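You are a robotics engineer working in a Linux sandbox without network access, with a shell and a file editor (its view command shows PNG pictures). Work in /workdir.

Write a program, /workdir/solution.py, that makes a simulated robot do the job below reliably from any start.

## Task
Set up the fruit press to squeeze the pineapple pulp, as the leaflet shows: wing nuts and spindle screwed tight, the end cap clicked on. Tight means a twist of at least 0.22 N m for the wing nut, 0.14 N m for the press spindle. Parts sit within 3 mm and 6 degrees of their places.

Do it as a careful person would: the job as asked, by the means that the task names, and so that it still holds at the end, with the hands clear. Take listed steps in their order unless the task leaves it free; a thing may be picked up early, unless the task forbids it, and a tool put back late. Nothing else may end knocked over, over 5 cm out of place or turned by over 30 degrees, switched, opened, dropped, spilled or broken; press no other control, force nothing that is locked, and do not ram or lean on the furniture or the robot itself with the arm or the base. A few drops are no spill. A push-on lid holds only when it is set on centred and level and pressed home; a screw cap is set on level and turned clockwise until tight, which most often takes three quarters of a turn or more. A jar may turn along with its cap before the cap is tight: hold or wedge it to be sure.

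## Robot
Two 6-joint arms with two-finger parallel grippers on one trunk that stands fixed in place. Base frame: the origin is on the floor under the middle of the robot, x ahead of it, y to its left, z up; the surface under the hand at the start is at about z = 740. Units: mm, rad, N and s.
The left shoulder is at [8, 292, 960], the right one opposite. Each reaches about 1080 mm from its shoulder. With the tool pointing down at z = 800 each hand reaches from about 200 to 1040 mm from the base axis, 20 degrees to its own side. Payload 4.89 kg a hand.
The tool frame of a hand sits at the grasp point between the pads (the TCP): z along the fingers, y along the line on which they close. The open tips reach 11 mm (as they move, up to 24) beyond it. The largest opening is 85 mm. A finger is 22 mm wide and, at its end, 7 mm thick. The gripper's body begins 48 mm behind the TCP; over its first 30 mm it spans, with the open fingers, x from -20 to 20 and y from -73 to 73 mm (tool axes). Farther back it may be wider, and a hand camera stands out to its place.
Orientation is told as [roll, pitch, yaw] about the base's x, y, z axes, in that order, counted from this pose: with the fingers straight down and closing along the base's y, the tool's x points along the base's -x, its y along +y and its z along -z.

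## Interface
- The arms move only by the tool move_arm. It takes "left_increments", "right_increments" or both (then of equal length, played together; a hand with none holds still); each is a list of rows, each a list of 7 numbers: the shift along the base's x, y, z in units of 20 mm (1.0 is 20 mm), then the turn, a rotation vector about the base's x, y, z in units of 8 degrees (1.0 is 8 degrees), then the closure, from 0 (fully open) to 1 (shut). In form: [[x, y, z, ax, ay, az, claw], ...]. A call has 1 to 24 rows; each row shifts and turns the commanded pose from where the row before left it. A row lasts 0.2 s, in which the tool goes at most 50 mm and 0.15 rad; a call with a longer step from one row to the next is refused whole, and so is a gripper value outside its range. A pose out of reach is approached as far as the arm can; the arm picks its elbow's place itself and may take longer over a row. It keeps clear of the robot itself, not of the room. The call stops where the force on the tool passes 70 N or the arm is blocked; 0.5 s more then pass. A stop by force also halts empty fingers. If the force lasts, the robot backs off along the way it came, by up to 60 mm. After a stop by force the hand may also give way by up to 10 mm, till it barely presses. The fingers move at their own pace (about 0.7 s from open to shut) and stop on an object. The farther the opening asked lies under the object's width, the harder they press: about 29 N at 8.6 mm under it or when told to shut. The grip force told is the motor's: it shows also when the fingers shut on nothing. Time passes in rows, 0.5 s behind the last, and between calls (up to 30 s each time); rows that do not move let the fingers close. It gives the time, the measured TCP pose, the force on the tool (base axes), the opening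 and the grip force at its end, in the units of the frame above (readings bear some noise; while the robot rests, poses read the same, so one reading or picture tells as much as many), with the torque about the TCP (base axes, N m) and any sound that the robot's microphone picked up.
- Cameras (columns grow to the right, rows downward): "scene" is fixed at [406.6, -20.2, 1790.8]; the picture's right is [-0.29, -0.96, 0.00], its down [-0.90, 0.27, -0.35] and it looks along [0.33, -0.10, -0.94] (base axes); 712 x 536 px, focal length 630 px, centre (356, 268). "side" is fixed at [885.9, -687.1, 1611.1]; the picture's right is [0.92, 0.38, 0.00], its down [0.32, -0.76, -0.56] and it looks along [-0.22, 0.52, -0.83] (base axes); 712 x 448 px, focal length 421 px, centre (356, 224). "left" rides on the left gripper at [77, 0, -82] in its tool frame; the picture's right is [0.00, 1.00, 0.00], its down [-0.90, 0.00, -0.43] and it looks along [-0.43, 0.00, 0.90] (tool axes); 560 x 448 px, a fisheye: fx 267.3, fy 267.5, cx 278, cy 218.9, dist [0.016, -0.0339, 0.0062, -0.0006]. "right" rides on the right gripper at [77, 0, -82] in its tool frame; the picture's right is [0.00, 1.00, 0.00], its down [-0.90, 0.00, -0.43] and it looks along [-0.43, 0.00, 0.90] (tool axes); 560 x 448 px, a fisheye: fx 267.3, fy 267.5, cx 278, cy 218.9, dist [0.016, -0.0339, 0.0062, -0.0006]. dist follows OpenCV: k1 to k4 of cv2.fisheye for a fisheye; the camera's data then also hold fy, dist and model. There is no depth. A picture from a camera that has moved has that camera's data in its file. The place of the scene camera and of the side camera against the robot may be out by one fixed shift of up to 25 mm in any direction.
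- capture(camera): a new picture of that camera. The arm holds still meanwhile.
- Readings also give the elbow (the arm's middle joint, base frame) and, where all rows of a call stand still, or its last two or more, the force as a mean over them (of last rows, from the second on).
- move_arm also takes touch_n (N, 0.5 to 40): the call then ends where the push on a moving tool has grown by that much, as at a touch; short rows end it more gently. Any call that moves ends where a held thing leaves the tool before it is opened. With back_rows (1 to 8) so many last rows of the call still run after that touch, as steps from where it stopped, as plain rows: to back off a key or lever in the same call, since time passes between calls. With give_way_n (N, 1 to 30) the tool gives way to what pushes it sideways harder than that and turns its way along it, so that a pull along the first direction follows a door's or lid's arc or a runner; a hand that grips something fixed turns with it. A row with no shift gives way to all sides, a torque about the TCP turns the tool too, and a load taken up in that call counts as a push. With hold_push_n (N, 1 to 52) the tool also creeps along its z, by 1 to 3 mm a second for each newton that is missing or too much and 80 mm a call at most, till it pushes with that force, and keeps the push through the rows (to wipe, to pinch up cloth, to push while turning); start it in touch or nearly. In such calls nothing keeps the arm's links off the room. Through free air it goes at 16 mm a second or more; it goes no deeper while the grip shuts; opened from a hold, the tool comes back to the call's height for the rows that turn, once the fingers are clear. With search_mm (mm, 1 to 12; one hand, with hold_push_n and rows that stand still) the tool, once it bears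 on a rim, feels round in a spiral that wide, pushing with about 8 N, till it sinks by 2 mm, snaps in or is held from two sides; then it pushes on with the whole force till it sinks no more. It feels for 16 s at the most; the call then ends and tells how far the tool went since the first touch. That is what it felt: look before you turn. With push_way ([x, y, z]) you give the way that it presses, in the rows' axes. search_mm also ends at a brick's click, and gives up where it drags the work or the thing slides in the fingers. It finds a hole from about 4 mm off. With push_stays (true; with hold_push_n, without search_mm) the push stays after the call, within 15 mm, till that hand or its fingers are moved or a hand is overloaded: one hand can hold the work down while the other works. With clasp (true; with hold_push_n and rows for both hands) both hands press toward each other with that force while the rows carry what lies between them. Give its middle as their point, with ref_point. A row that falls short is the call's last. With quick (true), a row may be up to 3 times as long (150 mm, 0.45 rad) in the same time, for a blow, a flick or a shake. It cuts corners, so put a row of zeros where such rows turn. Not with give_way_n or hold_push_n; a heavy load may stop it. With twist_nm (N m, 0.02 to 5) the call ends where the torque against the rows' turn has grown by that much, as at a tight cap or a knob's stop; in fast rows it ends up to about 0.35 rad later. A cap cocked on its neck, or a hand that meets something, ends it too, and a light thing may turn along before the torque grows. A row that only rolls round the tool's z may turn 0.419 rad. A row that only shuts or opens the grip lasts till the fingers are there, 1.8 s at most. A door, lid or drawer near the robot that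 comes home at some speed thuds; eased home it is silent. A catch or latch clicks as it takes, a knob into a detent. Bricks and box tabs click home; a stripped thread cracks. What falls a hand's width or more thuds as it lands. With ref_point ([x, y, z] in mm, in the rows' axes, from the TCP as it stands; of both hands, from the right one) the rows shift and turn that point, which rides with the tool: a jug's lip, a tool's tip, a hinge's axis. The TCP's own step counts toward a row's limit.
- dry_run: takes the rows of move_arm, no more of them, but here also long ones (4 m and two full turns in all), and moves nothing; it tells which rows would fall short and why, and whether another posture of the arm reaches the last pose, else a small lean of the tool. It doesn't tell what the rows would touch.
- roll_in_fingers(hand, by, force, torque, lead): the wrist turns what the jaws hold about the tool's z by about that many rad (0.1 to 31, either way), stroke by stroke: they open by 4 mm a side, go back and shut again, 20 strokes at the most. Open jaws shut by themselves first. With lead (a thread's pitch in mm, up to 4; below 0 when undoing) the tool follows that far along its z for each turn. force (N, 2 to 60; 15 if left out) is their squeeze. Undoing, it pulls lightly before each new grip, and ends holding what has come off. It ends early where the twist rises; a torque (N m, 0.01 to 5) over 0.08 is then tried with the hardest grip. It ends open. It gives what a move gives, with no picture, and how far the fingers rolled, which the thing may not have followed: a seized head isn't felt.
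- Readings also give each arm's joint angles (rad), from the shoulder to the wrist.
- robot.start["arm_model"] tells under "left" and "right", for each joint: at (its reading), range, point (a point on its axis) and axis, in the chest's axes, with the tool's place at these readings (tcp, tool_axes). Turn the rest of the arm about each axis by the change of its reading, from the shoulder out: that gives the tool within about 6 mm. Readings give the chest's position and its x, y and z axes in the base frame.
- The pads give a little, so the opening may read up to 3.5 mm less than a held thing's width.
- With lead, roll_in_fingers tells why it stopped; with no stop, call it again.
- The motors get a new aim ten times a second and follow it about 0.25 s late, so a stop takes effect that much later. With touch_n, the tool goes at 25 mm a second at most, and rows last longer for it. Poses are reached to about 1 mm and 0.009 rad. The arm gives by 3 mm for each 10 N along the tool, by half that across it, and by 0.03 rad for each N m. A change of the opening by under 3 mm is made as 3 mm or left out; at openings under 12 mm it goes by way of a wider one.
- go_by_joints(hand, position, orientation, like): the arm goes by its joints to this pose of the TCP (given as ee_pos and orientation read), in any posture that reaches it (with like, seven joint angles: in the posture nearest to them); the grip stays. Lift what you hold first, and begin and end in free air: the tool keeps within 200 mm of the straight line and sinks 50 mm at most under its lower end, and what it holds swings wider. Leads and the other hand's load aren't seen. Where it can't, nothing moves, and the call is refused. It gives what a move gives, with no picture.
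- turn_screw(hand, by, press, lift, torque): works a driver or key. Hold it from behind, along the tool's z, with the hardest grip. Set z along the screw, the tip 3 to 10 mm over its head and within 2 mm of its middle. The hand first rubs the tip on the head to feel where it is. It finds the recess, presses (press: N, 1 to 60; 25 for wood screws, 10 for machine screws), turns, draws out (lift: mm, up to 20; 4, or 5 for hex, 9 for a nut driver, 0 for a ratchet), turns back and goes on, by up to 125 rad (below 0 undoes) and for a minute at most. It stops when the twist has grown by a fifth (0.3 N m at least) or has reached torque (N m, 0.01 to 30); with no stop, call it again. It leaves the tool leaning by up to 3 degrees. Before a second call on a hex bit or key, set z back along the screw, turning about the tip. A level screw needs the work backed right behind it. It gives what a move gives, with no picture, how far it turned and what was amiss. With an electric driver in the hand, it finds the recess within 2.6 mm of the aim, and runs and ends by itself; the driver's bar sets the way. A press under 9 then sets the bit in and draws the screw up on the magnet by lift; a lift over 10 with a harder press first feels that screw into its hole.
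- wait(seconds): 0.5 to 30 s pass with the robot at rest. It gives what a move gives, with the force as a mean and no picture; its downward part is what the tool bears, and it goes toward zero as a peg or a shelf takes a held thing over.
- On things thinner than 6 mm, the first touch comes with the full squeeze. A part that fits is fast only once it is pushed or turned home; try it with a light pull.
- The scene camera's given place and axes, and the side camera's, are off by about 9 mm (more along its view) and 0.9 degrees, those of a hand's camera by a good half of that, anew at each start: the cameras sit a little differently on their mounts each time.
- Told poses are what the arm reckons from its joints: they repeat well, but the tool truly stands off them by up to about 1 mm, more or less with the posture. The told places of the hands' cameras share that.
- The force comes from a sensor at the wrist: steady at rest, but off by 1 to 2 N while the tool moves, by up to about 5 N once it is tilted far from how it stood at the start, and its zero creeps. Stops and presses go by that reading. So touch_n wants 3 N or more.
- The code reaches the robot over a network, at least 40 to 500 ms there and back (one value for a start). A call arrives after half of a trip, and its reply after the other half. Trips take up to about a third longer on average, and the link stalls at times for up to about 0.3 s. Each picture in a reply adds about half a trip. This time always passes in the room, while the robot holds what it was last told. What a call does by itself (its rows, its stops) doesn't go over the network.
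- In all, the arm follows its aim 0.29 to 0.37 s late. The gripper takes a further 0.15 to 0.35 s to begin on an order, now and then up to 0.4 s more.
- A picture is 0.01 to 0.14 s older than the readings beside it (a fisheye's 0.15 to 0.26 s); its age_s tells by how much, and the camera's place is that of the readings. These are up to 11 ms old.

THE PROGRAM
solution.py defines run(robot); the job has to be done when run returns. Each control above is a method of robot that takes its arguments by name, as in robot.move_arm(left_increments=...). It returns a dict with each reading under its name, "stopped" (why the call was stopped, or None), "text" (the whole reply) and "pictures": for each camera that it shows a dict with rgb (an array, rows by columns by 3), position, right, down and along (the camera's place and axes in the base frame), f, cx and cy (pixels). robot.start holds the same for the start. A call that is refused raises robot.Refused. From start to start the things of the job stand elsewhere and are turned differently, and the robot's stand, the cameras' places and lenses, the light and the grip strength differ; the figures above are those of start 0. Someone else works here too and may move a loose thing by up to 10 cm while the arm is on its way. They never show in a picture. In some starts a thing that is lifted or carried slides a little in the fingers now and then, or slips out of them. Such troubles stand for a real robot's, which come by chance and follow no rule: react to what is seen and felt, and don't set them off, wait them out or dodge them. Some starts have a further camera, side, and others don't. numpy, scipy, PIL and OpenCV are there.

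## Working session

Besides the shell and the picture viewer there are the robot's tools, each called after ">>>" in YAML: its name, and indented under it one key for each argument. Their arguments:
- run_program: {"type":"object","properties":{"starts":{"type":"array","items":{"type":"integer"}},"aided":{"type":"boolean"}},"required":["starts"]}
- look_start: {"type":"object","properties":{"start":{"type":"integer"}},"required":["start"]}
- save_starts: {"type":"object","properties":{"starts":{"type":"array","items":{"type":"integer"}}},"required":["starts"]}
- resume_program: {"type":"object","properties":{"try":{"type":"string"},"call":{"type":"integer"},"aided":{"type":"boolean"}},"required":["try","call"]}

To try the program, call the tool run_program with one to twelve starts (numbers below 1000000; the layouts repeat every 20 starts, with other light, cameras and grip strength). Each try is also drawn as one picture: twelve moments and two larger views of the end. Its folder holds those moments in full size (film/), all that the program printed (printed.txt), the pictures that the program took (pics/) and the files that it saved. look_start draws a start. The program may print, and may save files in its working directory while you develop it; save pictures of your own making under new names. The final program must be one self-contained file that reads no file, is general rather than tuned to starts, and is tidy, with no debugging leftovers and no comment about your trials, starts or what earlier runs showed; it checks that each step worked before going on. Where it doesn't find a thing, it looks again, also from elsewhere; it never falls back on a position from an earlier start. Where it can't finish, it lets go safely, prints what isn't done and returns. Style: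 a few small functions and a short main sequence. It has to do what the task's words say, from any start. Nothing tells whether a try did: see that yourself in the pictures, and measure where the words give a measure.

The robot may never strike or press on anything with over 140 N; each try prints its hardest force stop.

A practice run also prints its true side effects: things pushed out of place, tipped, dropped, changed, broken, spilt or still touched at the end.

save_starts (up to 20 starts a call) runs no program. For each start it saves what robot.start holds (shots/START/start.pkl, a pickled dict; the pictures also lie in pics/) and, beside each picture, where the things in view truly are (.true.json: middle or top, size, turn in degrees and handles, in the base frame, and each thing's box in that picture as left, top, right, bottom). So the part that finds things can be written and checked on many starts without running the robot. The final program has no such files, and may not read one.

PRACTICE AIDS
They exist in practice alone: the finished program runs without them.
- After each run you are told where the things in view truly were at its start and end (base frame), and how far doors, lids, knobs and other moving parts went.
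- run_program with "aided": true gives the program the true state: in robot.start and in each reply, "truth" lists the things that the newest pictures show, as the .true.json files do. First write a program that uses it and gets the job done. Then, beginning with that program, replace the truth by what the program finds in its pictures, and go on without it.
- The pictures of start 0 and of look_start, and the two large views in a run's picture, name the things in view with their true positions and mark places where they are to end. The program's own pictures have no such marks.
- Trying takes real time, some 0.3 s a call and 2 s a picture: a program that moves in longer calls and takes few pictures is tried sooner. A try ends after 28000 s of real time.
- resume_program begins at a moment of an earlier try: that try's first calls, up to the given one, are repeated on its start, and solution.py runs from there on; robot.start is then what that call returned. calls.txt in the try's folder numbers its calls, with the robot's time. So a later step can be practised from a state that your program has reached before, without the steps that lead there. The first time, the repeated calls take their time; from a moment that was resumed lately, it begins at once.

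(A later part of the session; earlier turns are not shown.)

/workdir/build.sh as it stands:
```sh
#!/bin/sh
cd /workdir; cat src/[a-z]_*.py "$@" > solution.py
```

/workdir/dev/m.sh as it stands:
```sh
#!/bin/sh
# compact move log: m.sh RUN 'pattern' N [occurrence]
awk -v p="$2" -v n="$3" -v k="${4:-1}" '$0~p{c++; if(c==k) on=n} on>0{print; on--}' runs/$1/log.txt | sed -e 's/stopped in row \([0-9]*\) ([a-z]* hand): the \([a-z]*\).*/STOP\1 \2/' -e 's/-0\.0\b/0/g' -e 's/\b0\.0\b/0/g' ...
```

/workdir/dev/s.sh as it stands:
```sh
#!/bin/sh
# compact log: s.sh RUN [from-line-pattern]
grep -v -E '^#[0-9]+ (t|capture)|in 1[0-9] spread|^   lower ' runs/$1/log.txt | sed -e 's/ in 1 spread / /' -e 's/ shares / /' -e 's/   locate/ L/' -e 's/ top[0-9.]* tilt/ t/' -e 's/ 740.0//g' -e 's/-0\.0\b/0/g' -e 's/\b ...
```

>>> run_program:
  starts: [116,118,121,107,0,4,11,12]
  aided: true

```text
start 116: the program crashed; ended at 1624 s after 769 calls; force stops 0; side effects: none; picture: runs/026_start116/film.png
truly, at the start (base frame, mm): press frame middle [796.0, 41.0, 858.0], turned -85.0 degrees; juice glass middle [608.0, 140.0, 765.0], turned 172.0 degrees; juice pan middle [841.0, 253.0, 753.0], turned 88.0 degrees; perforated sleeve middle [918.0, 396.0, 775.0], turned 6.0 degrees; pineapple pulp bundle middle [661.0, 285.0, 763.0], turned -91.0 degrees; wooden piston middle [643.0, 410.0, 763.0], turned -33.0 degrees; crossbar middle [748.0, -257.0, 752.0], turned -100.0 degrees; thick washer middle [603.0, -169.0, 758.0], turned -87.0 degrees; thick washer middle [605.0, -219.0, 758.0], turned -87.0 degrees; hand wheel middle [862.0, -395.0, 748.0], turned -82.0 degrees; wing nut middle [608.0, -274.0, 758.0], turned 3.0 degrees; wing nut middle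 [611.0, -324.0, 758.0], turned 3.0 degrees; press spindle middle [878.0, -248.0, 801.0], turned -99.0 degrees; end cap middle [614.0, -371.0, 757.0], turned -87.0 degrees; parts board middle [608.0, -269.0, 748.0], turned -87.0 degrees; small saucer middle [661.0, 285.0, 748.0], turned -91.0 degrees
truly, at the end (base frame, mm): press frame middle [796.0, 41.0, 858.0], turned -85.0 degrees; juice glass middle [726.0, 35.0, 771.0], turned -169.0 degrees; juice pan middle [814.0, 42.0, 823.0], turned -86.0 degrees; perforated sleeve middle [830.0, 43.0, 849.0], turned -17.0 degrees; pineapple pulp bundle middle [829.0, 43.0, 832.0], turned -101.0 degrees; wooden piston middle [829.0, 43.0, 873.0], turned -59.0 degrees; crossbar middle [829.0, 43.0, 952.0], turned -85.0 degrees; thick washer middle [822.0, 133.0, 960.0], turned 115.0 degrees; thick washer middle [837.0, -47.0, 960.0], turned -71.0 degrees; hand wheel middle [829.0, 43.0, 990.0], turned -46.0 degrees; wing nut middle [822.0, 133.0, 973.0], turned 44.0 degrees; wing nut middle [836.0, -47.0, 973.0], turned 48.0 degrees; press spindle middle [829.0, 43.0, 954.0], turned -39.0 degrees; end cap middle [829.0, 43.0, 1009.0], turned -42.0 degrees; white bearing middle [630.0, -685.0, 758.0], turned -90.0 degrees; parts board middle [608.0, -269.0, 748.0], turned -87.0 degrees
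t330.2 #168 Setback: the washer has slipped out of the fingers.
t1251.4 #631 Setback: the wheel has slipped out of the fingers.
t1372.9 #664 Setback: the fingers missed the wheel.
t1564.4 #736 Setback: the cap did not click.
Traceback (most recent call last):
  File "solution.py", line 1421, in run
    raise RuntimeError('practice harness, not a solution')
RuntimeError: practice harness, not a solution

start 118: the program crashed; ended at 905 s after 475 calls; force stops 0; side effects: none; picture: runs/026_start118/film.png
truly, at the start (base frame, mm): press frame middle [691.0, -135.0, 858.0], turned -90.0 degrees; juice glass middle [635.0, 45.0, 765.0], turned 147.0 degrees; juice pan middle [887.0, 123.0, 753.0], turned 47.0 degrees; perforated sleeve middle [900.0, -41.0, 775.0], turned 83.0 degrees; pineapple pulp bundle middle [665.0, 160.0, 763.0], turned -90.0 degrees; wooden piston middle [700.0, 265.0, 763.0], turned -90.0 degrees; crossbar middle [770.0, -378.0, 752.0], turned -76.0 degrees; thick washer middle [642.0, -295.0, 758.0], turned -88.0 degrees; thick washer middle [644.0, -345.0, 758.0], turned -88.0 degrees; hand wheel middle [888.0, -245.0, 748.0], turned 1.0 degrees; wing nut middle [646.0, -400.0, 758.0], turned 2.0 degrees; wing nut middle [648.0, -450.0, 758.0], turned 2.0 degrees; press spindle middle [913.0, -356.0, 801.0], turned -84.0 degrees; end cap middle [650.0, -497.0, 757.0], turned -88.0 degrees; parts board middle [646.0, -395.0, 748.0], turned -88.0 degrees; small saucer middle [665.0, 160.0, 748.0], turned -90.0 degrees
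truly, at the end (base frame, mm): press frame middle [691.0, -135.0, 858.0], turned -90.0 degrees; juice glass middle [620.0, -135.0, 771.0], turned 162.0 degrees; juice pan middle [709.0, -135.0, 823.0], turned -90.0 degrees; perforated sleeve middle [725.0, -134.0, 849.0], turned 38.0 degrees; pineapple pulp bundle middle [724.0, -136.0, 832.0], turned -105.0 degrees; wooden piston middle [724.0, -135.0, 873.0], turned -120.0 degrees; crossbar middle [723.0, -135.0, 952.0], turned 90.0 degrees; thick washer middle [724.0, -45.0, 960.0], turned -87.0 degrees; thick washer middle [725.0, -225.0, 960.0], turned -74.0 degrees; hand wheel middle [723.0, -135.0, 990.0], turned 14.0 degrees; wing nut middle [724.0, -45.0, 973.0], turned 94.0 degrees; wing nut middle [724.0, -225.0, 973.0], turned 66.0 degrees; press spindle middle [723.0, -135.0, 954.0], turned -168.0 degrees; end cap middle [723.0, -135.0, 1009.0], turned -47.0 degrees; parts board middle [646.0, -395.0, 748.0], turned -88.0 degrees
Traceback (most recent call last):
  File "solution.py", line 1421, in run
    raise RuntimeError('practice harness, not a solution')
RuntimeError: practice harness, not a solution

start 121: the program crashed; ended at 2018 s after 423 calls; force stops 0; side effects: none; picture: runs/026_start121/film.png
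truly, at the start (base frame, mm): press frame middle [661.0, 0.0, 858.0], turned -89.0 degrees; juice glass middle [505.0, 168.0, 765.0], turned 93.0 degrees; juice pan middle [812.0, 242.0, 753.0], turned -64.0 degrees; perforated sleeve middle [755.0, 413.0, 775.0], turned -10.0 degrees; pineapple pulp bundle middle [531.0, 283.0, 763.0], turned -96.0 degrees; wooden piston middle [594.0, 404.0, 763.0], turned -96.0 degrees; crossbar middle [486.0, -367.0, 752.0], turned 85.0 degrees; thick washer middle [564.0, -220.0, 758.0], turned -85.0 degrees; thick washer middle [568.0, -270.0, 758.0], turned -85.0 degrees; hand wheel middle [729.0, -401.0, 748.0], turned -121.0 degrees; wing nut middle [573.0, -325.0, 758.0], turned 5.0 degrees; wing nut middle [578.0, -375.0, 758.0], turned 5.0 degrees; press spindle middle [719.0, -194.0, 801.0], turned -115.0 degrees; end cap middle [582.0, -422.0, 757.0], turned -85.0 degrees; small saucer middle [531.0, 283.0, 748.0], turned -96.0 degrees; parts board middle [573.0, -320.0, 748.0], turned -85.0 degrees
truly, at the end (base frame, mm): press frame middle [661.0, 0.0, 858.0], turned -89.0 degrees; juice glass middle [505.0, 168.0, 765.0], turned 93.0 degrees; juice pan middle [812.0, 242.0, 753.0], turned -64.0 degrees; perforated sleeve middle [755.0, 413.0, 775.0], turned -10.0 degrees; pineapple pulp bundle middle [531.0, 283.0, 763.0], turned -96.0 degrees; wooden piston middle [594.0, 404.0, 763.0], turned -96.0 degrees; crossbar middle [486.0, -367.0, 752.0], turned 85.0 degrees; thick washer middle [564.0, -221.0, 758.0], turned -85.0 degrees; thick washer middle [571.0, -283.0, 755.0], turned -77.0 degrees; hand wheel middle [730.0, -400.0, 748.0], turned -121.0 degrees; wing nut middle [562.0, -317.0, 757.0],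 turned -68.0 degrees; wing nut middle [610.0, -383.0, 757.0], turned -2.0 degrees; press spindle middle [719.0, -194.0, 801.0], turned -115.0 degrees; end cap middle [583.0, -422.0, 757.0], turned -85.0 degrees; white bearing middle [530.0, -685.0, 758.0], turned -90.0 degrees; parts board middle [573.0, -320.0, 748.0], turned -85.0 degrees
RESULT  tilt90 None ['the fingers met something on the way to the wing nut', 'the fingers missed the wing nut', 'the fingers met something on the way to the wing nut']
RESULT  tilt90 None ['the fingers missed the wing nut', 'the fingers met something on the way to the wing nut', 'the fingers missed the wing nut']
Traceback (most recent call last):
  File "solution.py", line 1421, in run
    raise RuntimeError('practice harness, not a solution')
RuntimeError: practice harness, not a solution

start 107: the program crashed; ended at 1098 s after 291 calls; force stops 0; side effects: none; picture: runs/026_start107/film.png
truly, at the start (base frame, mm): press frame middle [586.0, -54.0, 858.0], turned -87.0 degrees; juice glass middle [400.0, -114.0, 765.0], turned -15.0 degrees; juice pan middle [624.0, 189.0, 753.0], turned 0.0 degrees; perforated sleeve middle [771.0, 170.0, 775.0], turned 24.0 degrees; pineapple pulp bundle middle [481.0, 245.0, 763.0], turned -97.0 degrees; wooden piston middle [440.0, 373.0, 763.0], turned 127.0 degrees; crossbar middle [556.0, -356.0, 752.0], turned -78.0 degrees; thick washer middle [421.0, -220.0, 758.0], turned -81.0 degrees; thick washer middle [428.0, -269.0, 758.0], turned -81.0 degrees; hand wheel middle [681.0, -402.0, 748.0], turned 3.0 degrees; wing nut middle [436.0, -324.0, 758.0], turned 9.0 degrees; wing nut middle [444.0, -373.0, 758.0], turned 9.0 degrees; press spindle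 middle [651.0, -287.0, 801.0], turned -113.0 degrees; end cap middle [451.0, -420.0, 757.0], turned -81.0 degrees; spindle block middle [651.0, -287.0, 762.0], turned -113.0 degrees; parts board middle [436.0, -319.0, 748.0], turned -81.0 degrees
truly, at the end (base frame, mm): press frame middle [586.0, -54.0, 858.0], turned -87.0 degrees; juice glass middle [400.0, -114.0, 765.0], turned -15.0 degrees; juice pan middle [624.0, 189.0, 753.0], turned 0.0 degrees; perforated sleeve middle [771.0, 170.0, 775.0], turned 24.0 degrees; pineapple pulp bundle middle [481.0, 245.0, 763.0], turned -97.0 degrees; wooden piston middle [440.0, 373.0, 763.0], turned 127.0 degrees; crossbar middle [556.0, -356.0, 752.0], turned -78.0 degrees; thick washer middle [424.0, -224.0, 758.0], turned -81.0 degrees; thick washer middle [432.0, -273.0, 758.0], turned -81.0 degrees; hand wheel middle [681.0, -402.0, 748.0], turned 3.0 degrees; wing nut middle [436.0, -319.0, 758.0], turned 5.0 degrees; wing nut middle [442.0, -369.0, 758.0], turned -158.0 degrees; press spindle middle [651.0, -287.0, 801.0], turned -113.0 degrees; end cap middle [455.0, -423.0, 757.0], turned -81.0 degrees; parts board middle [439.0, -322.0, 748.0], turned -81.0 degrees; white bearing middle [430.0, -735.0, 758.0], turned -90.0 degrees
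RESULT  tilt90 ok tilt0 []
RESULT tilt125 ok tilt0 ['the wing nut has slipped out of the fingers']
RESULT  tilt90 ok tilt0 []
RESULT  tilt90 ok tilt0 []
Traceback (most recent call last):
  File "solution.py", line 1421, in run
    raise RuntimeError('practice harness, not a solution')
RuntimeError: practice harness, not a solution

start 0: the program crashed; ended at 1301 s after 328 calls; force stops 0; side effects: none; picture: runs/026_start0/film.png
truly, at the start (base frame, mm): press frame middle [684.0, -99.0, 858.0], turned -84.0 degrees; juice glass middle [500.0, -140.0, 765.0], turned -139.0 degrees; juice pan middle [939.0, 59.0, 753.0], turned 106.0 degrees; perforated sleeve middle [922.0, 236.0, 775.0], turned -169.0 degrees; pineapple pulp bundle middle [653.0, 175.0, 763.0], turned -93.0 degrees; wooden piston middle [670.0, 306.0, 763.0], turned 176.0 degrees; crossbar middle [656.0, -380.0, 752.0], turned -99.0 degrees; thick washer middle [533.0, -286.0, 758.0], turned -84.0 degrees; thick washer middle [538.0, -335.0, 758.0], turned -84.0 degrees; hand wheel middle [805.0, -484.0, 748.0], turned 174.0 degrees; wing nut middle [543.0, -390.0, 758.0], turned 6.0 degrees; wing nut middle [548.0, -440.0, 758.0], turned 6.0 degrees; press spindle middle [775.0, -323.0, 801.0], turned -113.0 degrees; end cap middle [553.0, -487.0, 757.0], turned -84.0 degrees; parts board middle [543.0, -385.0, 748.0], turned -84.0 degrees; small saucer middle [653.0, 175.0, 748.0], turned -93.0 degrees
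truly, at the end (base frame, mm): press frame middle [684.0, -99.0, 858.0], turned -84.0 degrees; juice glass middle [500.0, -140.0, 765.0], turned -139.0 degrees; juice pan middle [939.0, 59.0, 753.0], turned 106.0 degrees; perforated sleeve middle [922.0, 236.0, 775.0], turned -169.0 degrees; pineapple pulp bundle middle [653.0, 175.0, 763.0], turned -93.0 degrees; wooden piston middle [670.0, 306.0, 763.0], turned 176.0 degrees; crossbar middle [656.0, -380.0, 752.0], turned -99.0 degrees; thick washer middle [533.0, -285.0, 758.0], turned -84.0 degrees; thick washer middle [538.0, -335.0, 758.0], turned -84.0 degrees; hand wheel middle [805.0, -484.0, 748.0], turned 174.0 degrees; wing nut middle [544.0, -388.0, 758.0], turned -171.0 degrees; wing nut middle [534.0, -432.0, 758.0], turned -25.0 degrees; press spindle middle [775.0, -323.0, 801.0], turned -113.0 degrees; end cap middle [553.0, -486.0, 757.0], turned -84.0 degrees; parts board middle [544.0, -384.0, 748.0], turned -84.0 degrees; cracker tray middle [615.0, 665.0, 761.0], turned -90.0 degrees
RESULT tilt125 ok tilt0 []
RESULT  tilt90 ok tilt0 ['the fingers missed the wing nut']
RESULT  tilt90 ok tilt0 []
RESULT  tilt90 ok tilt0 ['the fingers missed the wing nut', 'the fingers missed the wing nut']
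Traceback (most recent call last):
  File "solution.py", line 1421, in run
    raise RuntimeError('practice harness, not a solution')
RuntimeError: practice harness, not a solution

start 4: the program crashed; ended at 1441 s after 361 calls; force stops 0; side effects: none; picture: runs/026_start4/film.png
truly, at the start (base frame, mm): press frame middle [544.0, -31.0, 858.0], turned -177.0 degrees; juice glass middle [656.0, 155.0, 765.0], turned 103.0 degrees; juice pan middle [806.0, 188.0, 753.0], turned -113.0 degrees; perforated sleeve middle [766.0, 348.0, 775.0], turned 98.0 degrees; pineapple pulp bundle middle [542.0, 180.0, 763.0], turned -100.0 degrees; wooden piston middle [597.0, 375.0, 763.0], turned 29.0 degrees; crossbar middle [612.0, -331.0, 752.0], turned -89.0 degrees; thick washer middle [526.0, -284.0, 758.0], turned -93.0 degrees; thick washer middle [523.0, -334.0, 758.0], turned -93.0 degrees; hand wheel middle [710.0, -455.0, 748.0], turned 176.0 degrees; wing nut middle [520.0, -389.0, 758.0], turned -3.0 degrees; wing nut middle [518.0, -438.0, 758.0], turned -3.0 degrees; press spindle middle [723.0, -124.0, 801.0], turned -103.0 degrees; end cap middle [515.0, -485.0, 757.0], turned -93.0 degrees; parts board middle [521.0, -384.0, 748.0], turned -93.0 degrees; leaflet middle [928.0, -298.0, 873.0], turned -78.0 degrees
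truly, at the end (base frame, mm): press frame middle [544.0, -31.0, 858.0], turned -177.0 degrees; juice glass middle [656.0, 155.0, 765.0], turned 103.0 degrees; juice pan middle [806.0, 188.0, 753.0], turned -113.0 degrees; perforated sleeve middle [766.0, 348.0, 775.0], turned 98.0 degrees; pineapple pulp bundle middle [542.0, 180.0, 763.0], turned -100.0 degrees; wooden piston middle [597.0, 375.0, 763.0], turned 29.0 degrees; crossbar middle [612.0, -331.0, 752.0], turned -89.0 degrees; thick washer middle [526.0, -284.0, 758.0], turned -93.0 degrees; thick washer middle [523.0, -334.0, 758.0], turned -93.0 degrees; hand wheel middle [710.0, -455.0, 748.0], turned 176.0 degrees; wing nut middle [519.0, -390.0, 758.0], turned 178.0 degrees; wing nut middle [514.0, -441.0, 758.0], turned 166.0 degrees; press spindle middle [723.0, -124.0, 801.0], turned -103.0 degrees; end cap middle [515.0, -485.0, 757.0], turned -93.0 degrees; parts board middle [521.0, -384.0, 748.0], turned -93.0 degrees; white bearing middle [480.0, -735.0, 758.0], turned -90.0 degrees
RESULT tilt125 ok tilt0 ['the wing nut is not where it was']
RESULT tilt125 ok tilt0 ['the wing nut has slipped out of the fingers']
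RESULT  tilt90 ok tilt0 []
RESULT tilt125 ok tilt0 ['the wing nut is not where it was']
Traceback (most recent call last):
  File "solution.py", line 1421, in run
    raise RuntimeError('practice harness, not a solution')
RuntimeError: practice harness, not a solution

start 11: the program crashed; ended at 1279 s after 308 calls; force stops 0; side effects: press nut0 on the floor; picture: runs/026_start11/film.png
truly, at the start (base frame, mm): press frame middle [666.0, 36.0, 858.0], turned 88.0 degrees; juice glass middle [486.0, -21.0, 765.0], turned -12.0 degrees; juice pan middle [867.0, 233.0, 753.0], turned -4.0 degrees; perforated sleeve middle [824.0, 419.0, 775.0], turned -52.0 degrees; pineapple pulp bundle middle [542.0, 278.0, 763.0], turned -121.0 degrees; wooden piston middle [517.0, 417.0, 763.0], turned -96.0 degrees; crossbar middle [685.0, -235.0, 752.0], turned -98.0 degrees; thick washer middle [502.0, -108.0, 758.0], turned -91.0 degrees; thick washer middle [501.0, -158.0, 758.0], turned -91.0 degrees; hand wheel middle [814.0, -301.0, 748.0], turned 1.0 degrees; wing nut middle [499.0, -213.0, 758.0], turned -1.0 degrees; wing nut middle [498.0, -263.0, 758.0], turned -1.0 degrees; press spindle middle [804.0, -166.0, 801.0], turned -106.0 degrees; end cap middle [497.0, -310.0, 757.0], turned -91.0 degrees; small saucer middle [542.0, 278.0, 748.0], turned -121.0 degrees; parts board middle [500.0, -208.0, 748.0], turned -91.0 degrees
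truly, at the end (base frame, mm): press frame middle [666.0, 36.0, 858.0], turned 88.0 degrees; juice glass middle [486.0, -21.0, 765.0], turned -12.0 degrees; juice pan middle [867.0, 233.0, 753.0], turned -4.0 degrees; perforated sleeve middle [824.0, 419.0, 775.0], turned -52.0 degrees; pineapple pulp bundle middle [542.0, 278.0, 763.0], turned -121.0 degrees; wooden piston middle [517.0, 417.0, 763.0], turned -96.0 degrees; crossbar middle [685.0, -235.0, 752.0], turned -98.0 degrees; thick washer middle [502.0, -107.0, 758.0], turned -91.0 degrees; thick washer middle [501.0, -157.0, 758.0], turned -91.0 degrees; hand wheel middle [814.0, -301.0, 748.0], turned 1.0 degrees; wing nut middle [232.0, 40.0, 9.0], turned -18.0 degrees; wing nut middle [496.0, -268.0, 758.0], turned -6.0 degrees; press spindle middle [804.0, -166.0, 801.0], turned -106.0 degrees; end cap middle [497.0, -309.0, 757.0], turned -91.0 degrees; white bearing middle [530.0, -635.0, 758.0], turned -90.0 degrees; white bearing middle [580.0, -635.0, 758.0], turned -90.0 degrees
RESULT  tilt90 ok tilt0 ['the left hand did not arrive (out of reach)']
RESULT  tilt90 ok tilt0 ['the fingers missed the wing nut']
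RESULT 0 tilt0 None ['the wing nut cannot be reached as it lies']
RESULT 0 tilt0 ok tilt0 []
Traceback (most recent call last):
  File "solution.py", line 1421, in run
    raise RuntimeError('practice harness, not a solution')
RuntimeError: practice harness, not a solution

start 12: the program crashed; ended at 1332 s after 316 calls; force stops 0; side effects: none; picture: runs/026_start12/film.png
truly, at the start (base frame, mm): press frame middle [721.0, -104.0, 858.0], turned -85.0 degrees; juice glass middle [524.0, -63.0, 765.0], turned -27.0 degrees; juice pan middle [809.0, 114.0, 753.0], turned -81.0 degrees; perforated sleeve middle [781.0, 273.0, 775.0], turned -169.0 degrees; pineapple pulp bundle middle [579.0, 152.0, 763.0], turned -58.0 degrees; wooden piston middle [599.0, 293.0, 763.0], turned -67.0 degrees; crossbar middle [654.0, -445.0, 752.0], turned 77.0 degrees; thick washer middle [499.0, -256.0, 758.0], turned -90.0 degrees; thick washer middle [499.0, -306.0, 758.0], turned -90.0 degrees; hand wheel middle [792.0, -445.0, 748.0], turned -163.0 degrees; wing nut middle [499.0, -361.0, 758.0], turned 0.0 degrees; wing nut middle [499.0, -411.0, 758.0], turned 0.0 degrees; press spindle middle [794.0, -304.0, 801.0], turned -88.0 degrees; end cap middle [499.0, -458.0, 757.0], turned -90.0 degrees; small saucer middle [579.0, 152.0, 748.0], turned -58.0 degrees; parts board middle [499.0, -356.0, 748.0], turned -90.0 degrees
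truly, at the end (base frame, mm): press frame middle [721.0, -104.0, 858.0], turned -85.0 degrees; juice glass middle [524.0, -63.0, 765.0], turned -27.0 degrees; juice pan middle [809.0, 114.0, 753.0], turned -81.0 degrees; perforated sleeve middle [781.0, 273.0, 775.0], turned -169.0 degrees; pineapple pulp bundle middle [579.0, 152.0, 763.0], turned -58.0 degrees; wooden piston middle [599.0, 293.0, 763.0], turned -67.0 degrees; crossbar middle [654.0, -445.0, 752.0], turned 77.0 degrees; thick washer middle [500.0, -256.0, 758.0], turned -90.0 degrees; thick washer middle [500.0, -306.0, 758.0], turned -90.0 degrees; hand wheel middle [792.0, -445.0, 748.0], turned -163.0 degrees; wing nut middle [501.0, -361.0, 758.0], turned 1.0 degrees; wing nut middle [499.0, -413.0, 758.0], turned 11.0 degrees; press spindle middle [794.0, -304.0, 801.0], turned -88.0 degrees; end cap middle [500.0, -458.0, 757.0], turned -90.0 degrees; parts board middle [500.0, -356.0, 748.0], turned -90.0 degrees; cracker tray middle [615.0, 665.0, 761.0], turned -90.0 degrees
RESULT  tilt90 ok tilt0 []
RESULT  tilt90 ok tilt0 []
RESULT  tilt90 ok tilt0 []
RESULT  tilt90 ok tilt0 []
Traceback (most recent call last):
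  File "solution.py", line 1421, in run
    raise RuntimeError('practice harness, not a solution')
RuntimeError: practice harness, not a solution
```

```bash
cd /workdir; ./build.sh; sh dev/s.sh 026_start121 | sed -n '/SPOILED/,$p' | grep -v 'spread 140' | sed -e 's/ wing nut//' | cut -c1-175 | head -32
```

```text
SPOILED  TRUE[559.0 -312.0 741.0 -69.0] t90
   candidates spread 22 76s 1.02/0.55[559 -311 757]t89 0.81/0.55[559 -311 757]t89 0.61/0.35[567 -326 747]t93 0.57/0.31[553 -308 761]t83  TRUE[559.0 -312.0 741.0 -69.0] t90
== at [569 -307 757 89 18 -68]: right grasp[-4.7 15.5 10.9 0 78.0 107.0] yaw 185
WHY the fingers met something on the way to the  TRUE[559.0 -312.0 741.0 -69.0] t90
   candidates spread 22 106s 1.03/0.53[560 -311 757]t89 0.62/0.34[554 -305 756]t98 0.60/0.36[568 -322 750]t96 0.60/0.33[560 -304 756]t89  TRUE[559.0 -312.0 741.0 -69.0] t90
== at [569 -308 757 89 20 -69]: left grasp[-5.0 16.4 11.2 0 -78.0 -73.0] yaw 5
   hold share 0.24 stay 0.27 [-5.1 0 -25.6 77.5 16.6 86.4]  at[569.4 -307.5 756.9 88.7 19.6 -69.1]  TRUE[562.0 -317.0 742.0 -69.0] t90
WHY the fingers missed the  TRUE[562.0 -317.0 742.0 -69.0] t90
   candidates spread 22 43s 1.03/0.56[562 -316 756]t89 0.68/0.37[562 -301 754]t87 0.63/0.40[555 -303 746]t5 0.62/0.36[565 -326 749]t95  TRUE[562.0 -317.0 741.0 -68.0] t90
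== at [572 -312 756 89 17 -68]: right grasp[-4.8 15.5 8.1 0 88.0 107.0] yaw 185
WHY the fingers met something on the way to the  TRUE[562.0 -317.0 741.0 -68.0] t90
RESULT  tilt90 None ['the fingers met something on the way to the', 'the fingers missed the wing nut', 'the fingers met something on the way to the wing nut']
   hold share 0.09 stay 0.06 [-9.7 0 -26.2 -54.0 0 -90.0]  at[578.4 -373.8 748.0 -0.2 0.1 5.2]  TRUE[578.0 -375.0 748.0 6.0] t0
SPOILED  TRUE[603.0 -381.0 -10.0] t90
   candidates spread 22 45s 0.75/0.39[691 -387 745]t75 0.74/0.38[695 -378 746]t74 0.70/0.34[688 -402 748]t95 0.67/0.40[704 -387 749]t103  TRUE[603.0 -381.0 -10.0] t90
   candidates spread 22 77s 0.76/0.44[705 -414 750]t104 0.76/0.40[689 -418 749]t90 0.70/0.38[690 -388 745]t80 0.67/0.35[687 -408 752]t82  TRUE[603.0 -381.0 -10.0] t90
   candidates spread 22 92s 0.75/0.49[571 -280 748]t68 0.66/0.42[561 -279 753]t79 0.65/0.41[565 -291 746]t82 0.60/0.47[573 -284 755]t19  TRUE[562.0 -317.0 741.0 -68.0] t90
   candidates spread 22 110s 0.78/0.42[688 -414 747]t90 0.73/0.41[705 -415 750]t104 0.70/0.35[686 -404 751]t80 0.70/0.36[708 -404 750]t101  TRUE[603.0 -381.0 -10.0] t90
   candidates spread (350, 620) 153s 0.77/0.37[682 -173 746]t91 0.72/0.42[648 -646 753]t15 0.72/0.38[674 -182 749]t69 0.68/0.41[603 -387 761]t14  TRUE[562.0 -317.0 741.0 -68.0
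   candidates spread 22 58s 0.68/0.39[676 -169 749]t82 0.64/0.33[671 -178 754]t81 0.59/0.29[673 -182 755]t84 0.57/0.29[674 -191 749]t79  TRUE[562.0 -317.0 741.0 -68.0] t90
   candidates spread 22 22s 0.67/0.38[660 -668 746]t69 0.57/0.27[666 -665 747]t98 0.57/0.32[635 -668 755]t76 0.56/0.26[664 -653 748]t96  TRUE[603.0 -381.0 -10.0] t90
   candidates spread 22 45s 0.77/0.53[603 -380 756]t90 0.67/0.46[611 -377 747]t70 0.62/0.39[602 -382 754]t107 0.57/0.32[610 -388 754]t99  TRUE[603.0 -381.0 -10.0] t90
   candidates spread 22 26s 0.49/0.28[478 479 748]t83 0.48/0.28[478 479 749]t83 0.48/0.25[467 479 749]t84 0.48/0.28[492 468 750]t92  TRUE[562.0 -317.0 741.0 -68.0] t90
== at [601 -391 756 90 -22 170]: right grasp[5.3 17.3 11.3 0 78.0 73.0] yaw 185
   hold share 0.32 stay 0.27 [7.2 0 -20.7 77.5 -16.6 -86.4]  at[601.3 -390.8 756.1 90.0 -21.6 169.4]  TRUE[607.0 -382.0 735.0 -11.0] t97
WHY the fingers missed the  TRUE[607.0 -382.0 735.0 -11.0] t97
   candidates spread 22 33s 0.90/0.54[693 -382 742]t82 0.76/0.46[705 -415 746]t112 0.76/0.38[707 -406 748]t90 0.73/0.36[689 -396 746]t87  TRUE[604.0 -383.0 -5.0] t90
== at [684 -377 740 81 -24 65]: right grasp[5.1 16.6 11.2 0 -78.0 -107.0] yaw 5
WHY the fingers met something on the way to the  TRUE[604.0 -383.0 -5.0] t90
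   candidates spread 22 37s 0.77/0.39[708 -404 751]t93 0.76/0.38[688 -407 749]t89 0.72/0.37[690 -415 750]t85 0.69/0.36[708 -408 750]t94  TRUE[604.0 -383.0 -5.0] t90
   candidates spread 22 32s 0.72/0.42[742 -375 746]t84 0.70/0.38[710 -383 752]t92 0.66/0.37[751 -388 750]t80 0.66/0.35[732 -376 749]t101  TRUE[604.0 -383.0 -5.0] t90
   candidates spread 22 33s 0.68/0.37[704 -392 750]t93 0.65/0.31[690 -395 746]t91 0.65/0.30[688 -394 750]t84 0.63/0.28[690 -385 749]t109  TRUE[604.0 -383.0 -5.0] t90
```

```bash
cd /workdir && sh dev/s.sh 026_start11 | sed -n '/SPOILED/,$p' | grep -v 'spread 140' | sed -e 's/ wing nut//' | cut -c1-165 | head -40; grep -n 'left the tool' runs/026_start11/log.txt | cut -c1-200
```

```text
SPOILED  TRUE[500.0 -205.0 741.0 18.0] t90
   candidates spread 22 95s 0.86/0.54[500 -205 756]t90 0.70/0.41[490 -205 753]t92 0.65/0.40[484 -211 753]t91 0.65/0.34[489 -214 757]t86  TRUE[500.0 -205.0 741.0 18.0
== at [503 -215 756 90 -18 -163]: left grasp[4.7 15.2 10.9 0 78.0 73.0] yaw 178
   hold share 0.61 stay 0.64 [7.4 0 -18.2 77.5 -16.6 -86.4]  at[503.1 -215.2 756.3 89.8 -17.3 -163.1]  TRUE[500.0 -205.0 741.0 17.0] t90
   lowered True off[0.3 -0.2 3.8 -0.4 0.3 -0.2]
== at [500 -213 748 0 0 -2]: right grasp[0 0 27.4 0 0 0] yaw 118
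WHY the left hand did not arrive (out of reach)  TRUE[500.0 -205.0 741.0 17.0] t90
== at [500 -213 748 0 0 -2]: right grasp[0 0 27.4 0 0 0] yaw 118
 L 8 [0.77 0.40] [499.1 -215.5 748.0 0.6] moved[-1.0 -2.4 2.1]  TRUE[499.0 -215.0 748.0 1.0] t0
RESULT  tilt90 ok tilt0 ['the left hand did not arrive (out of reach)']
   hold share 0.78 stay 0.74 [10.9 0 -26.0 -60.0 0 90.0]  at[499.5 -263.2 748.0 -0.1 -0.1 -1.7]  TRUE[499.0 -263.0 748.0 -2.0] t0
SPOILED  TRUE[508.0 -259.0 741.0 -15.0] t90
   candidates spread 22 87s 0.92/0.53[508 -259 757]t89 0.69/0.33[492 -260 763]t89 0.63/0.35[522 -257 757]t85 0.62/0.40[510 -256 752]t67  TRUE[508.0 -259.0 741.0 -15.
== at [505 -269 756 89 -16 164]: right grasp[4.7 15.3 10.9 0 78.0 73.0] yaw -2
   hold share 0.53 stay 0.13 [7.1 0 -18.6 77.5 -16.6 -86.4]  at[504.7 -269.3 756.4 89.1 -16.2 163.8]  TRUE[507.0 -260.0 742.0 -11.0] t83
WHY the fingers missed the  TRUE[507.0 -260.0 742.0 -11.0] t83
   candidates spread 22 71s 1.05/0.59[504 -246 755]t124 0.82/0.42[489 -245 749]t87 0.74/0.42[488 -244 750]t87 0.64/0.32[514 -248 757]t90  TRUE[503.0 -246.0 742.0 -31
== at [499 -254 761 124 -1 150]: right grasp[0 20.0 8.2 0 88.0 90.0] yaw 178
   hold share 0.53 stay 0.55 [7.6 0 -20.4 88.0 0 -90.0]  at[499.1 -253.9 761.2 123.7 -0.7 149.4]  TRUE[504.0 -247.0 742.0 -31.0] t125
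   lowered True off[-0.2 0.2 -0.2 -0.5 -0.1 -0.3]
== at [499 -263 748 0 0 -2]: right grasp[0 0 27.4 0 0 0] yaw 118
 L 8 [0.54 0.37] [499.7 -268.9 748.0 -5.0] moved[1.0 -5.8 -3.5]  TRUE[496.0 -268.0 748.0 -6.0] t0
RESULT  tilt90 ok tilt0 ['the fingers missed the']
   hold share 0.64 stay 0.19 [12.2 0 -23.4 60.0 0 -90.0] change [1.3 0 1.3 0 0 0] at[499.0 -213.7 747.5 0.1 -0.1 0.8]  TRUE[499.0 -213.0 748.0 -11.0] t0
SPOILED  TRUE[496.0 -268.0 748.0 -6.0] t0
   candidates spread 22 98s 0.59/0.29[477 -130 749]t89 0.58/0.31[478 -132 751]t90 0.54/0.30[492 -150 748]t90 0.53/0.30[450 -139 752]t77  TRUE[496.0 -268.0 748.0 -6.0
   candidates spread 22 109s 0.71/0.44[458 -221 744]t100 0.68/0.42[458 -218 744]t101 0.67/0.40[458 -236 742]t101 0.64/0.40[458 -212 744]t100  TRUE[496.0 -268.0 748.0
   candidates spread 22 91s 0.79/0.50[486 -307 754]t96 0.73/0.44[488 -311 744]t72 0.60/0.31[459 -310 747]t101 0.52/0.34[457 -279 749]t10  TRUE[496.0 -268.0 748.0 -6.
   candidates spread 22 57s 0.57/0.34[569 -63 746]t79 0.51/0.30[579 -63 746]t79 0.48/0.27[579 -83 744]t98 0.47/0.25[593 -86 742]t92  TRUE[496.0 -268.0 748.0 -6.0] t0
WHY the cannot be reached as it lies  TRUE[496.0 -268.0 748.0 -6.0] t0
RESULT 0 tilt0 None ['the cannot be reached as it lies']
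TROUBLE the fingers met something on the way to the
SPOILED  TRUE[496.0 -268.0 748.0 -6.0] t0
   candidates spread 22 52s 1.17/0.72[496 -268 758]t0 1.12/0.73[496 -268 758]t1 1.11/0.73[496 -268 758]t0 1.10/0.73[496 -268 758]t1  TRUE[496.0 -268.0 748.0 -6.0] t0
== at [496 -268 748 0 0 -6]: right grasp[0 0 27.4 0 0 0] yaw 118
 L 8 [0.76 0.75] [496.4 -268.4 748.0 -6.0] moved[0.2 0 -0.1]  TRUE[496.0 -268.0 748.0 -6.0] t0
RESULT 0 tilt0 ok tilt0 []
167:#136 t500.3 R 1r d[0.0 0.0 0.0] a[0.0 0.0 0.0] -> [507.5 -259.1 773.3][0.8 -11.2 -106.6] F[0.0 1.4 2.4] M[-0.05 0.06 -0.01] w29.9 g0.4 stopped in row 1 (right hand): the held thing left the tool; 
```

```bash
cd /workdir && sh dev/m.sh 026_start116 'lower cap' 17 1 | cut -c1-190;  sh dev/m.sh 026_start116 'lower cap' 14 2 | cut -c1-190; grep -E '== cap|locate cap|hold cap' runs/026_start116/log.txt | cut -c1-220
```

```text
   lower cap goal[824.3 41.6 1027.1 0 -15.0 20.0]
#726 3r d[-0.2 0.4 -8.0] a[-0.1 -0.2 0][824.0 42.4 1050.3][-0.3 -14.9 20.2] F[-0.6 0.8 0] M[-0.11 -0.04 0.01] w20.9 g40.0
#727 12r d[0.3 -0.8 -32.2] a[0.3 0 -0.1] touch_n=4[824.7 41.3 1028.6][0.2 -14.9 20.0] F[-0.6 1.4 0.7] M[-0.18 -0.04 -0.01] w20.9 g39.6 STOP10 force
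   lowered cap True off[0.4 -0.3 1.5 0.2 0.1 0]
#728 1r[824.6 41.3 1028.6][0.2 -14.9 20.0] F[-0.6 1.6 0.1] M[-0.21 -0.05 -0.02] w31.7 g0.0
#729 2r d[-10.4 -3.3 25.1] a[-0.1 -0.2 0][813.7 38.3 1053.9][0.2 -15.0 20.0] F[-0.4 0.6 -0.1] M[-0.06 -0.02 0.00] w31.7 g0.1
#730 1r[813.8 38.3 1053.8][0.2 -15.0 20.0] F[-0.1 0.6 0] M[-0.06 0.03 0.00] w0.0 g28.5
#731 12r d[0.4 -0.3 -20.1] a[-0.2 0 0] touch_n=4[813.7 38.2 1041.7][0.2 -15.0 20.0] F[-0.7 0.6 1.3] M[-0.08 -0.04 0.01] w0.0 g28.7 STOP10 force
#732 15r hold_push_n=20[812.9 38.4 1039.9][0.1 -15.7 20.0] F[-4.8 -0.7 19.7] M[-0.16 -0.12 -0.02] w0.0 g29.6
#733 15r hold_push_n=35[811.9 37.7 1039.5][0.2 -16.7 20.0] F[-5.9 -0.3 35.5] M[-0.06 -0.28 0.00] w0.0 g29.9
#734 15r hold_push_n=52[811.7 37.8 1039.1][0.2 -17.6 20.0] F[-7.7 -1.0 52.4] M[-0.06 -0.46 -0.02] w0.0 g29.7
#735 6r d[0 0 20.0][812.1 37.9 1039.8][0.1 -15.9 20.0] F[-5.0 -0.9 22.1] M[-0.13 -0.21 -0.02] w0.0 g30.1
#736 1r[813.3 38.2 1041.1][0.1 -15.9 20.0] F[-0.6 0.8 0.5] M[-0.11 -0.03 0.01] w36.0 g0.0
PRINT Setback: the cap did not click.
#737 2r[429.1 479.8 1080.1][0 0 0.2] F[-0.1 1.1 -0.2] M[-0.17 -0.01 0.01] w85.1 g0.0
#738 1r[429.1 479.8 1080.1][0 0 0.2] F[-0.2 1.0 -0.4] M[-0.16 -0.03 0.01] w85.1 g0.0
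#739 6r d[0 0 18.4][813.3 38.1 1043.6][0.1 -14.8 20.0] F[-1.0 0.9 -0.4] M[-0.09 -0.10 -0.02] w36.0 g0.1
   lower cap goal[826.0 42.5 1027.4 0 -8.0 -9.7]
#755 3r d[-0.3 -0.2 -7.7] a[-0.1 -0.1 0.2][825.4 42.4 1050.5][0.1 -7.9 -9.4] F[0.1 0.7 -0.4] M[-0.10 -0.01 -0.03] w20.9 g40.1
#756 12r d[0.6 0.1 -32.1] a[-0.1 -0.1 -0.4] touch_n=4[826.2 42.8 1029.2][0.1 -7.9 -9.4] F[0.4 0.9 -0.1] M[-0.12 0.05 -0.03] w20.9 g40.0 STOP9 force
   lowered cap True off[0.2 0.3 1.8 0.1 0.1 0.3]
#757 1r[826.2 42.8 1029.2][0.1 -7.9 -9.9] F[0.3 1.3 -0.8] M[-0.18 0.01 -0.04] w31.7 g0.1
#758 2r d[-9.9 1.4 26.1] a[-0.1 -0.1 0.2][816.7 44.1 1054.8][-0.3 -8.1 -9.3] F[0.2 1.1 -0.8] M[-0.17 0.01 -0.04] w31.7 g0.0
#759 1r[816.7 44.1 1054.7][-0.3 -8.1 -9.3] F[0.3 0.6 -1.0] M[-0.09 0.02 -0.03] w0.0 g32.5
#760 11r d[-0.4 0.1 -19.4] a[0.3 0 -0.4] touch_n=4[816.7 43.9 1042.1][0.1 -7.8 -9.9] F[0.7 0.9 0.5] M[-0.12 0.07 -0.01] w0.0 g29.8 STOP10 force
#761 15r hold_push_n=20[815.0 44.0 1040.7][0.1 -8.7 -9.9] F[-4.6 1.9 20.2] M[-0.15 0.05 -0.04] w0.0 g30.4
#762 15r hold_push_n=35[815.2 44.0 1040.0][0 -9.5 -9.9] F[-4.6 1.9 34.9] M[-0.08 -0.14 0.00] w0.0 g30.2 heard: snap
#763 6r d[0 0 20.0][816.2 44.1 1040.8][0.3 -8.1 -9.9] F[1.3 1.0 3.7] M[-0.14 -0.01 -0.02] w0.0 g29.8
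#764 1r[816.2 44.1 1040.8][0.3 -8.0 -9.9] F[0.3 1.3 -0.6] M[-0.19 0.02 -0.03] w36.0 g0.0
#765 6r d[0 0 55.0][816.8 44.2 1093.2][0.3 -8.0 -9.9] F[0.6 0.7 -1.5] M[-0.09 0.04 -0.03] w36.0 g0.1
#766 capture left
== cap at [614 -371 748 0 0 -87]: right grasp[-1.2 -4.6 28.8 0.0 -15.0 75.0] yaw 305
   locate cap in 1 spread 8 shares [0.95 0.95] [614.2 -370.7 748.0 -86.8] moved[0.2 0.0 0.0]  TRUE[614.0 -371.0 748.0 -87.0] top767.0 tilt0
   hold cap share 0.61 stay 0.61 [-3.0 -0.0 -28.2 -14.5 3.8 -75.5]  at[614.2 -370.5 748.0 -0.3 0.3 -87.3]  TRUE[614.0 -370.0 748.0 -87.0] top767.0 tilt0
   hold cap share 0.75 stay 0.75 [-3.0 -0.0 -28.2 -14.5 3.8 -75.5]  at[831.0 88.8 1022.7 0.3 -0.2 -54.9]  TRUE[830.0 89.0 1022.0 -54.0] top1042.0 tilt1
   hold cap share 0.72 stay 0.75 [-3.0 -0.0 -28.2 -14.5 3.8 -75.5]  at[871.5 10.2 1022.0 0.3 0.1 -55.0]  TRUE[871.0 10.0 1022.0 -55.0] top1041.0 tilt1
   hold cap share 0.72 stay 0.67 [-3.0 -0.0 -28.2 -14.5 3.8 -75.5]  at[828.5 42.8 1030.0 -0.1 0.2 -55.0]  TRUE[828.0 43.0 1030.0 -55.0] top1049.0 tilt0
== cap at [829 43 1001 0 0 -55]: left grasp[-1.8 -1.8 28.6 -0.0 -8.0 45.0] yaw 305
   locate cap in 1 spread 8 shares [0.98 0.98] [828.0 42.2 1000.5 -55.0] moved[-0.7 -0.7 0.0]  TRUE[829.0 43.0 1000.0 -44.0] top1019.0 tilt0
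   hold cap share 0.94 stay 0.91 [-1.4 0.0 -28.4 -5.7 5.6 -45.3]  at[828.1 42.8 1000.5 -0.4 0.1 -54.9]  TRUE[829.0 43.0 1000.0 -45.0] top1019.0 tilt0
   hold cap share 0.97 stay 0.97 [-1.4 0.0 -28.4 -5.7 5.6 -45.3]  at[865.4 81.5 1022.4 0.1 -0.1 -54.9]  TRUE[866.0 82.0 1022.0 -45.0] top1041.0 tilt0
   hold cap share 0.97 stay 0.94 [-1.4 0.0 -28.4 -5.7 5.6 -45.3]  at[841.0 -1.1 1022.3 0.1 -0.1 -55.0]  TRUE[841.0 0.0 1022.0 -43.0] top1041.0 tilt0
   hold cap share 0.89 stay 0.91 [-1.4 0.0 -28.4 -5.7 5.6 -45.3]  at[828.8 42.3 1029.7 0.0 0.1 -54.9]  TRUE[829.0 43.0 1029.0 -43.0] top1048.0 tilt0
   locate cap in 2 spread 10 shares [0.90 0.90] [828.4 42.4 999.0 -54.4] moved[-0.1 -0.0 0.0]  TRUE[829.0 43.0 999.0 -42.0] top1018.0 tilt0
```

```bash
cd /workdir; ls; wc -l src/*.py solution.py; cat build.sh
```

```text
build.sh
dev
log.txt
pics
runs
shots
solution.py
src
start0
    84 src/a_head.py
   200 src/b_parts.py
   259 src/c_vision.py
   154 src/d_hand.py
   105 src/e_plan.py
   187 src/f_bench.py
   298 src/g_steps.py
  1287 solution.py
  2574 total
#!/bin/sh
cd /workdir; cat src/[a-z]_*.py "$@" > solution.py
```

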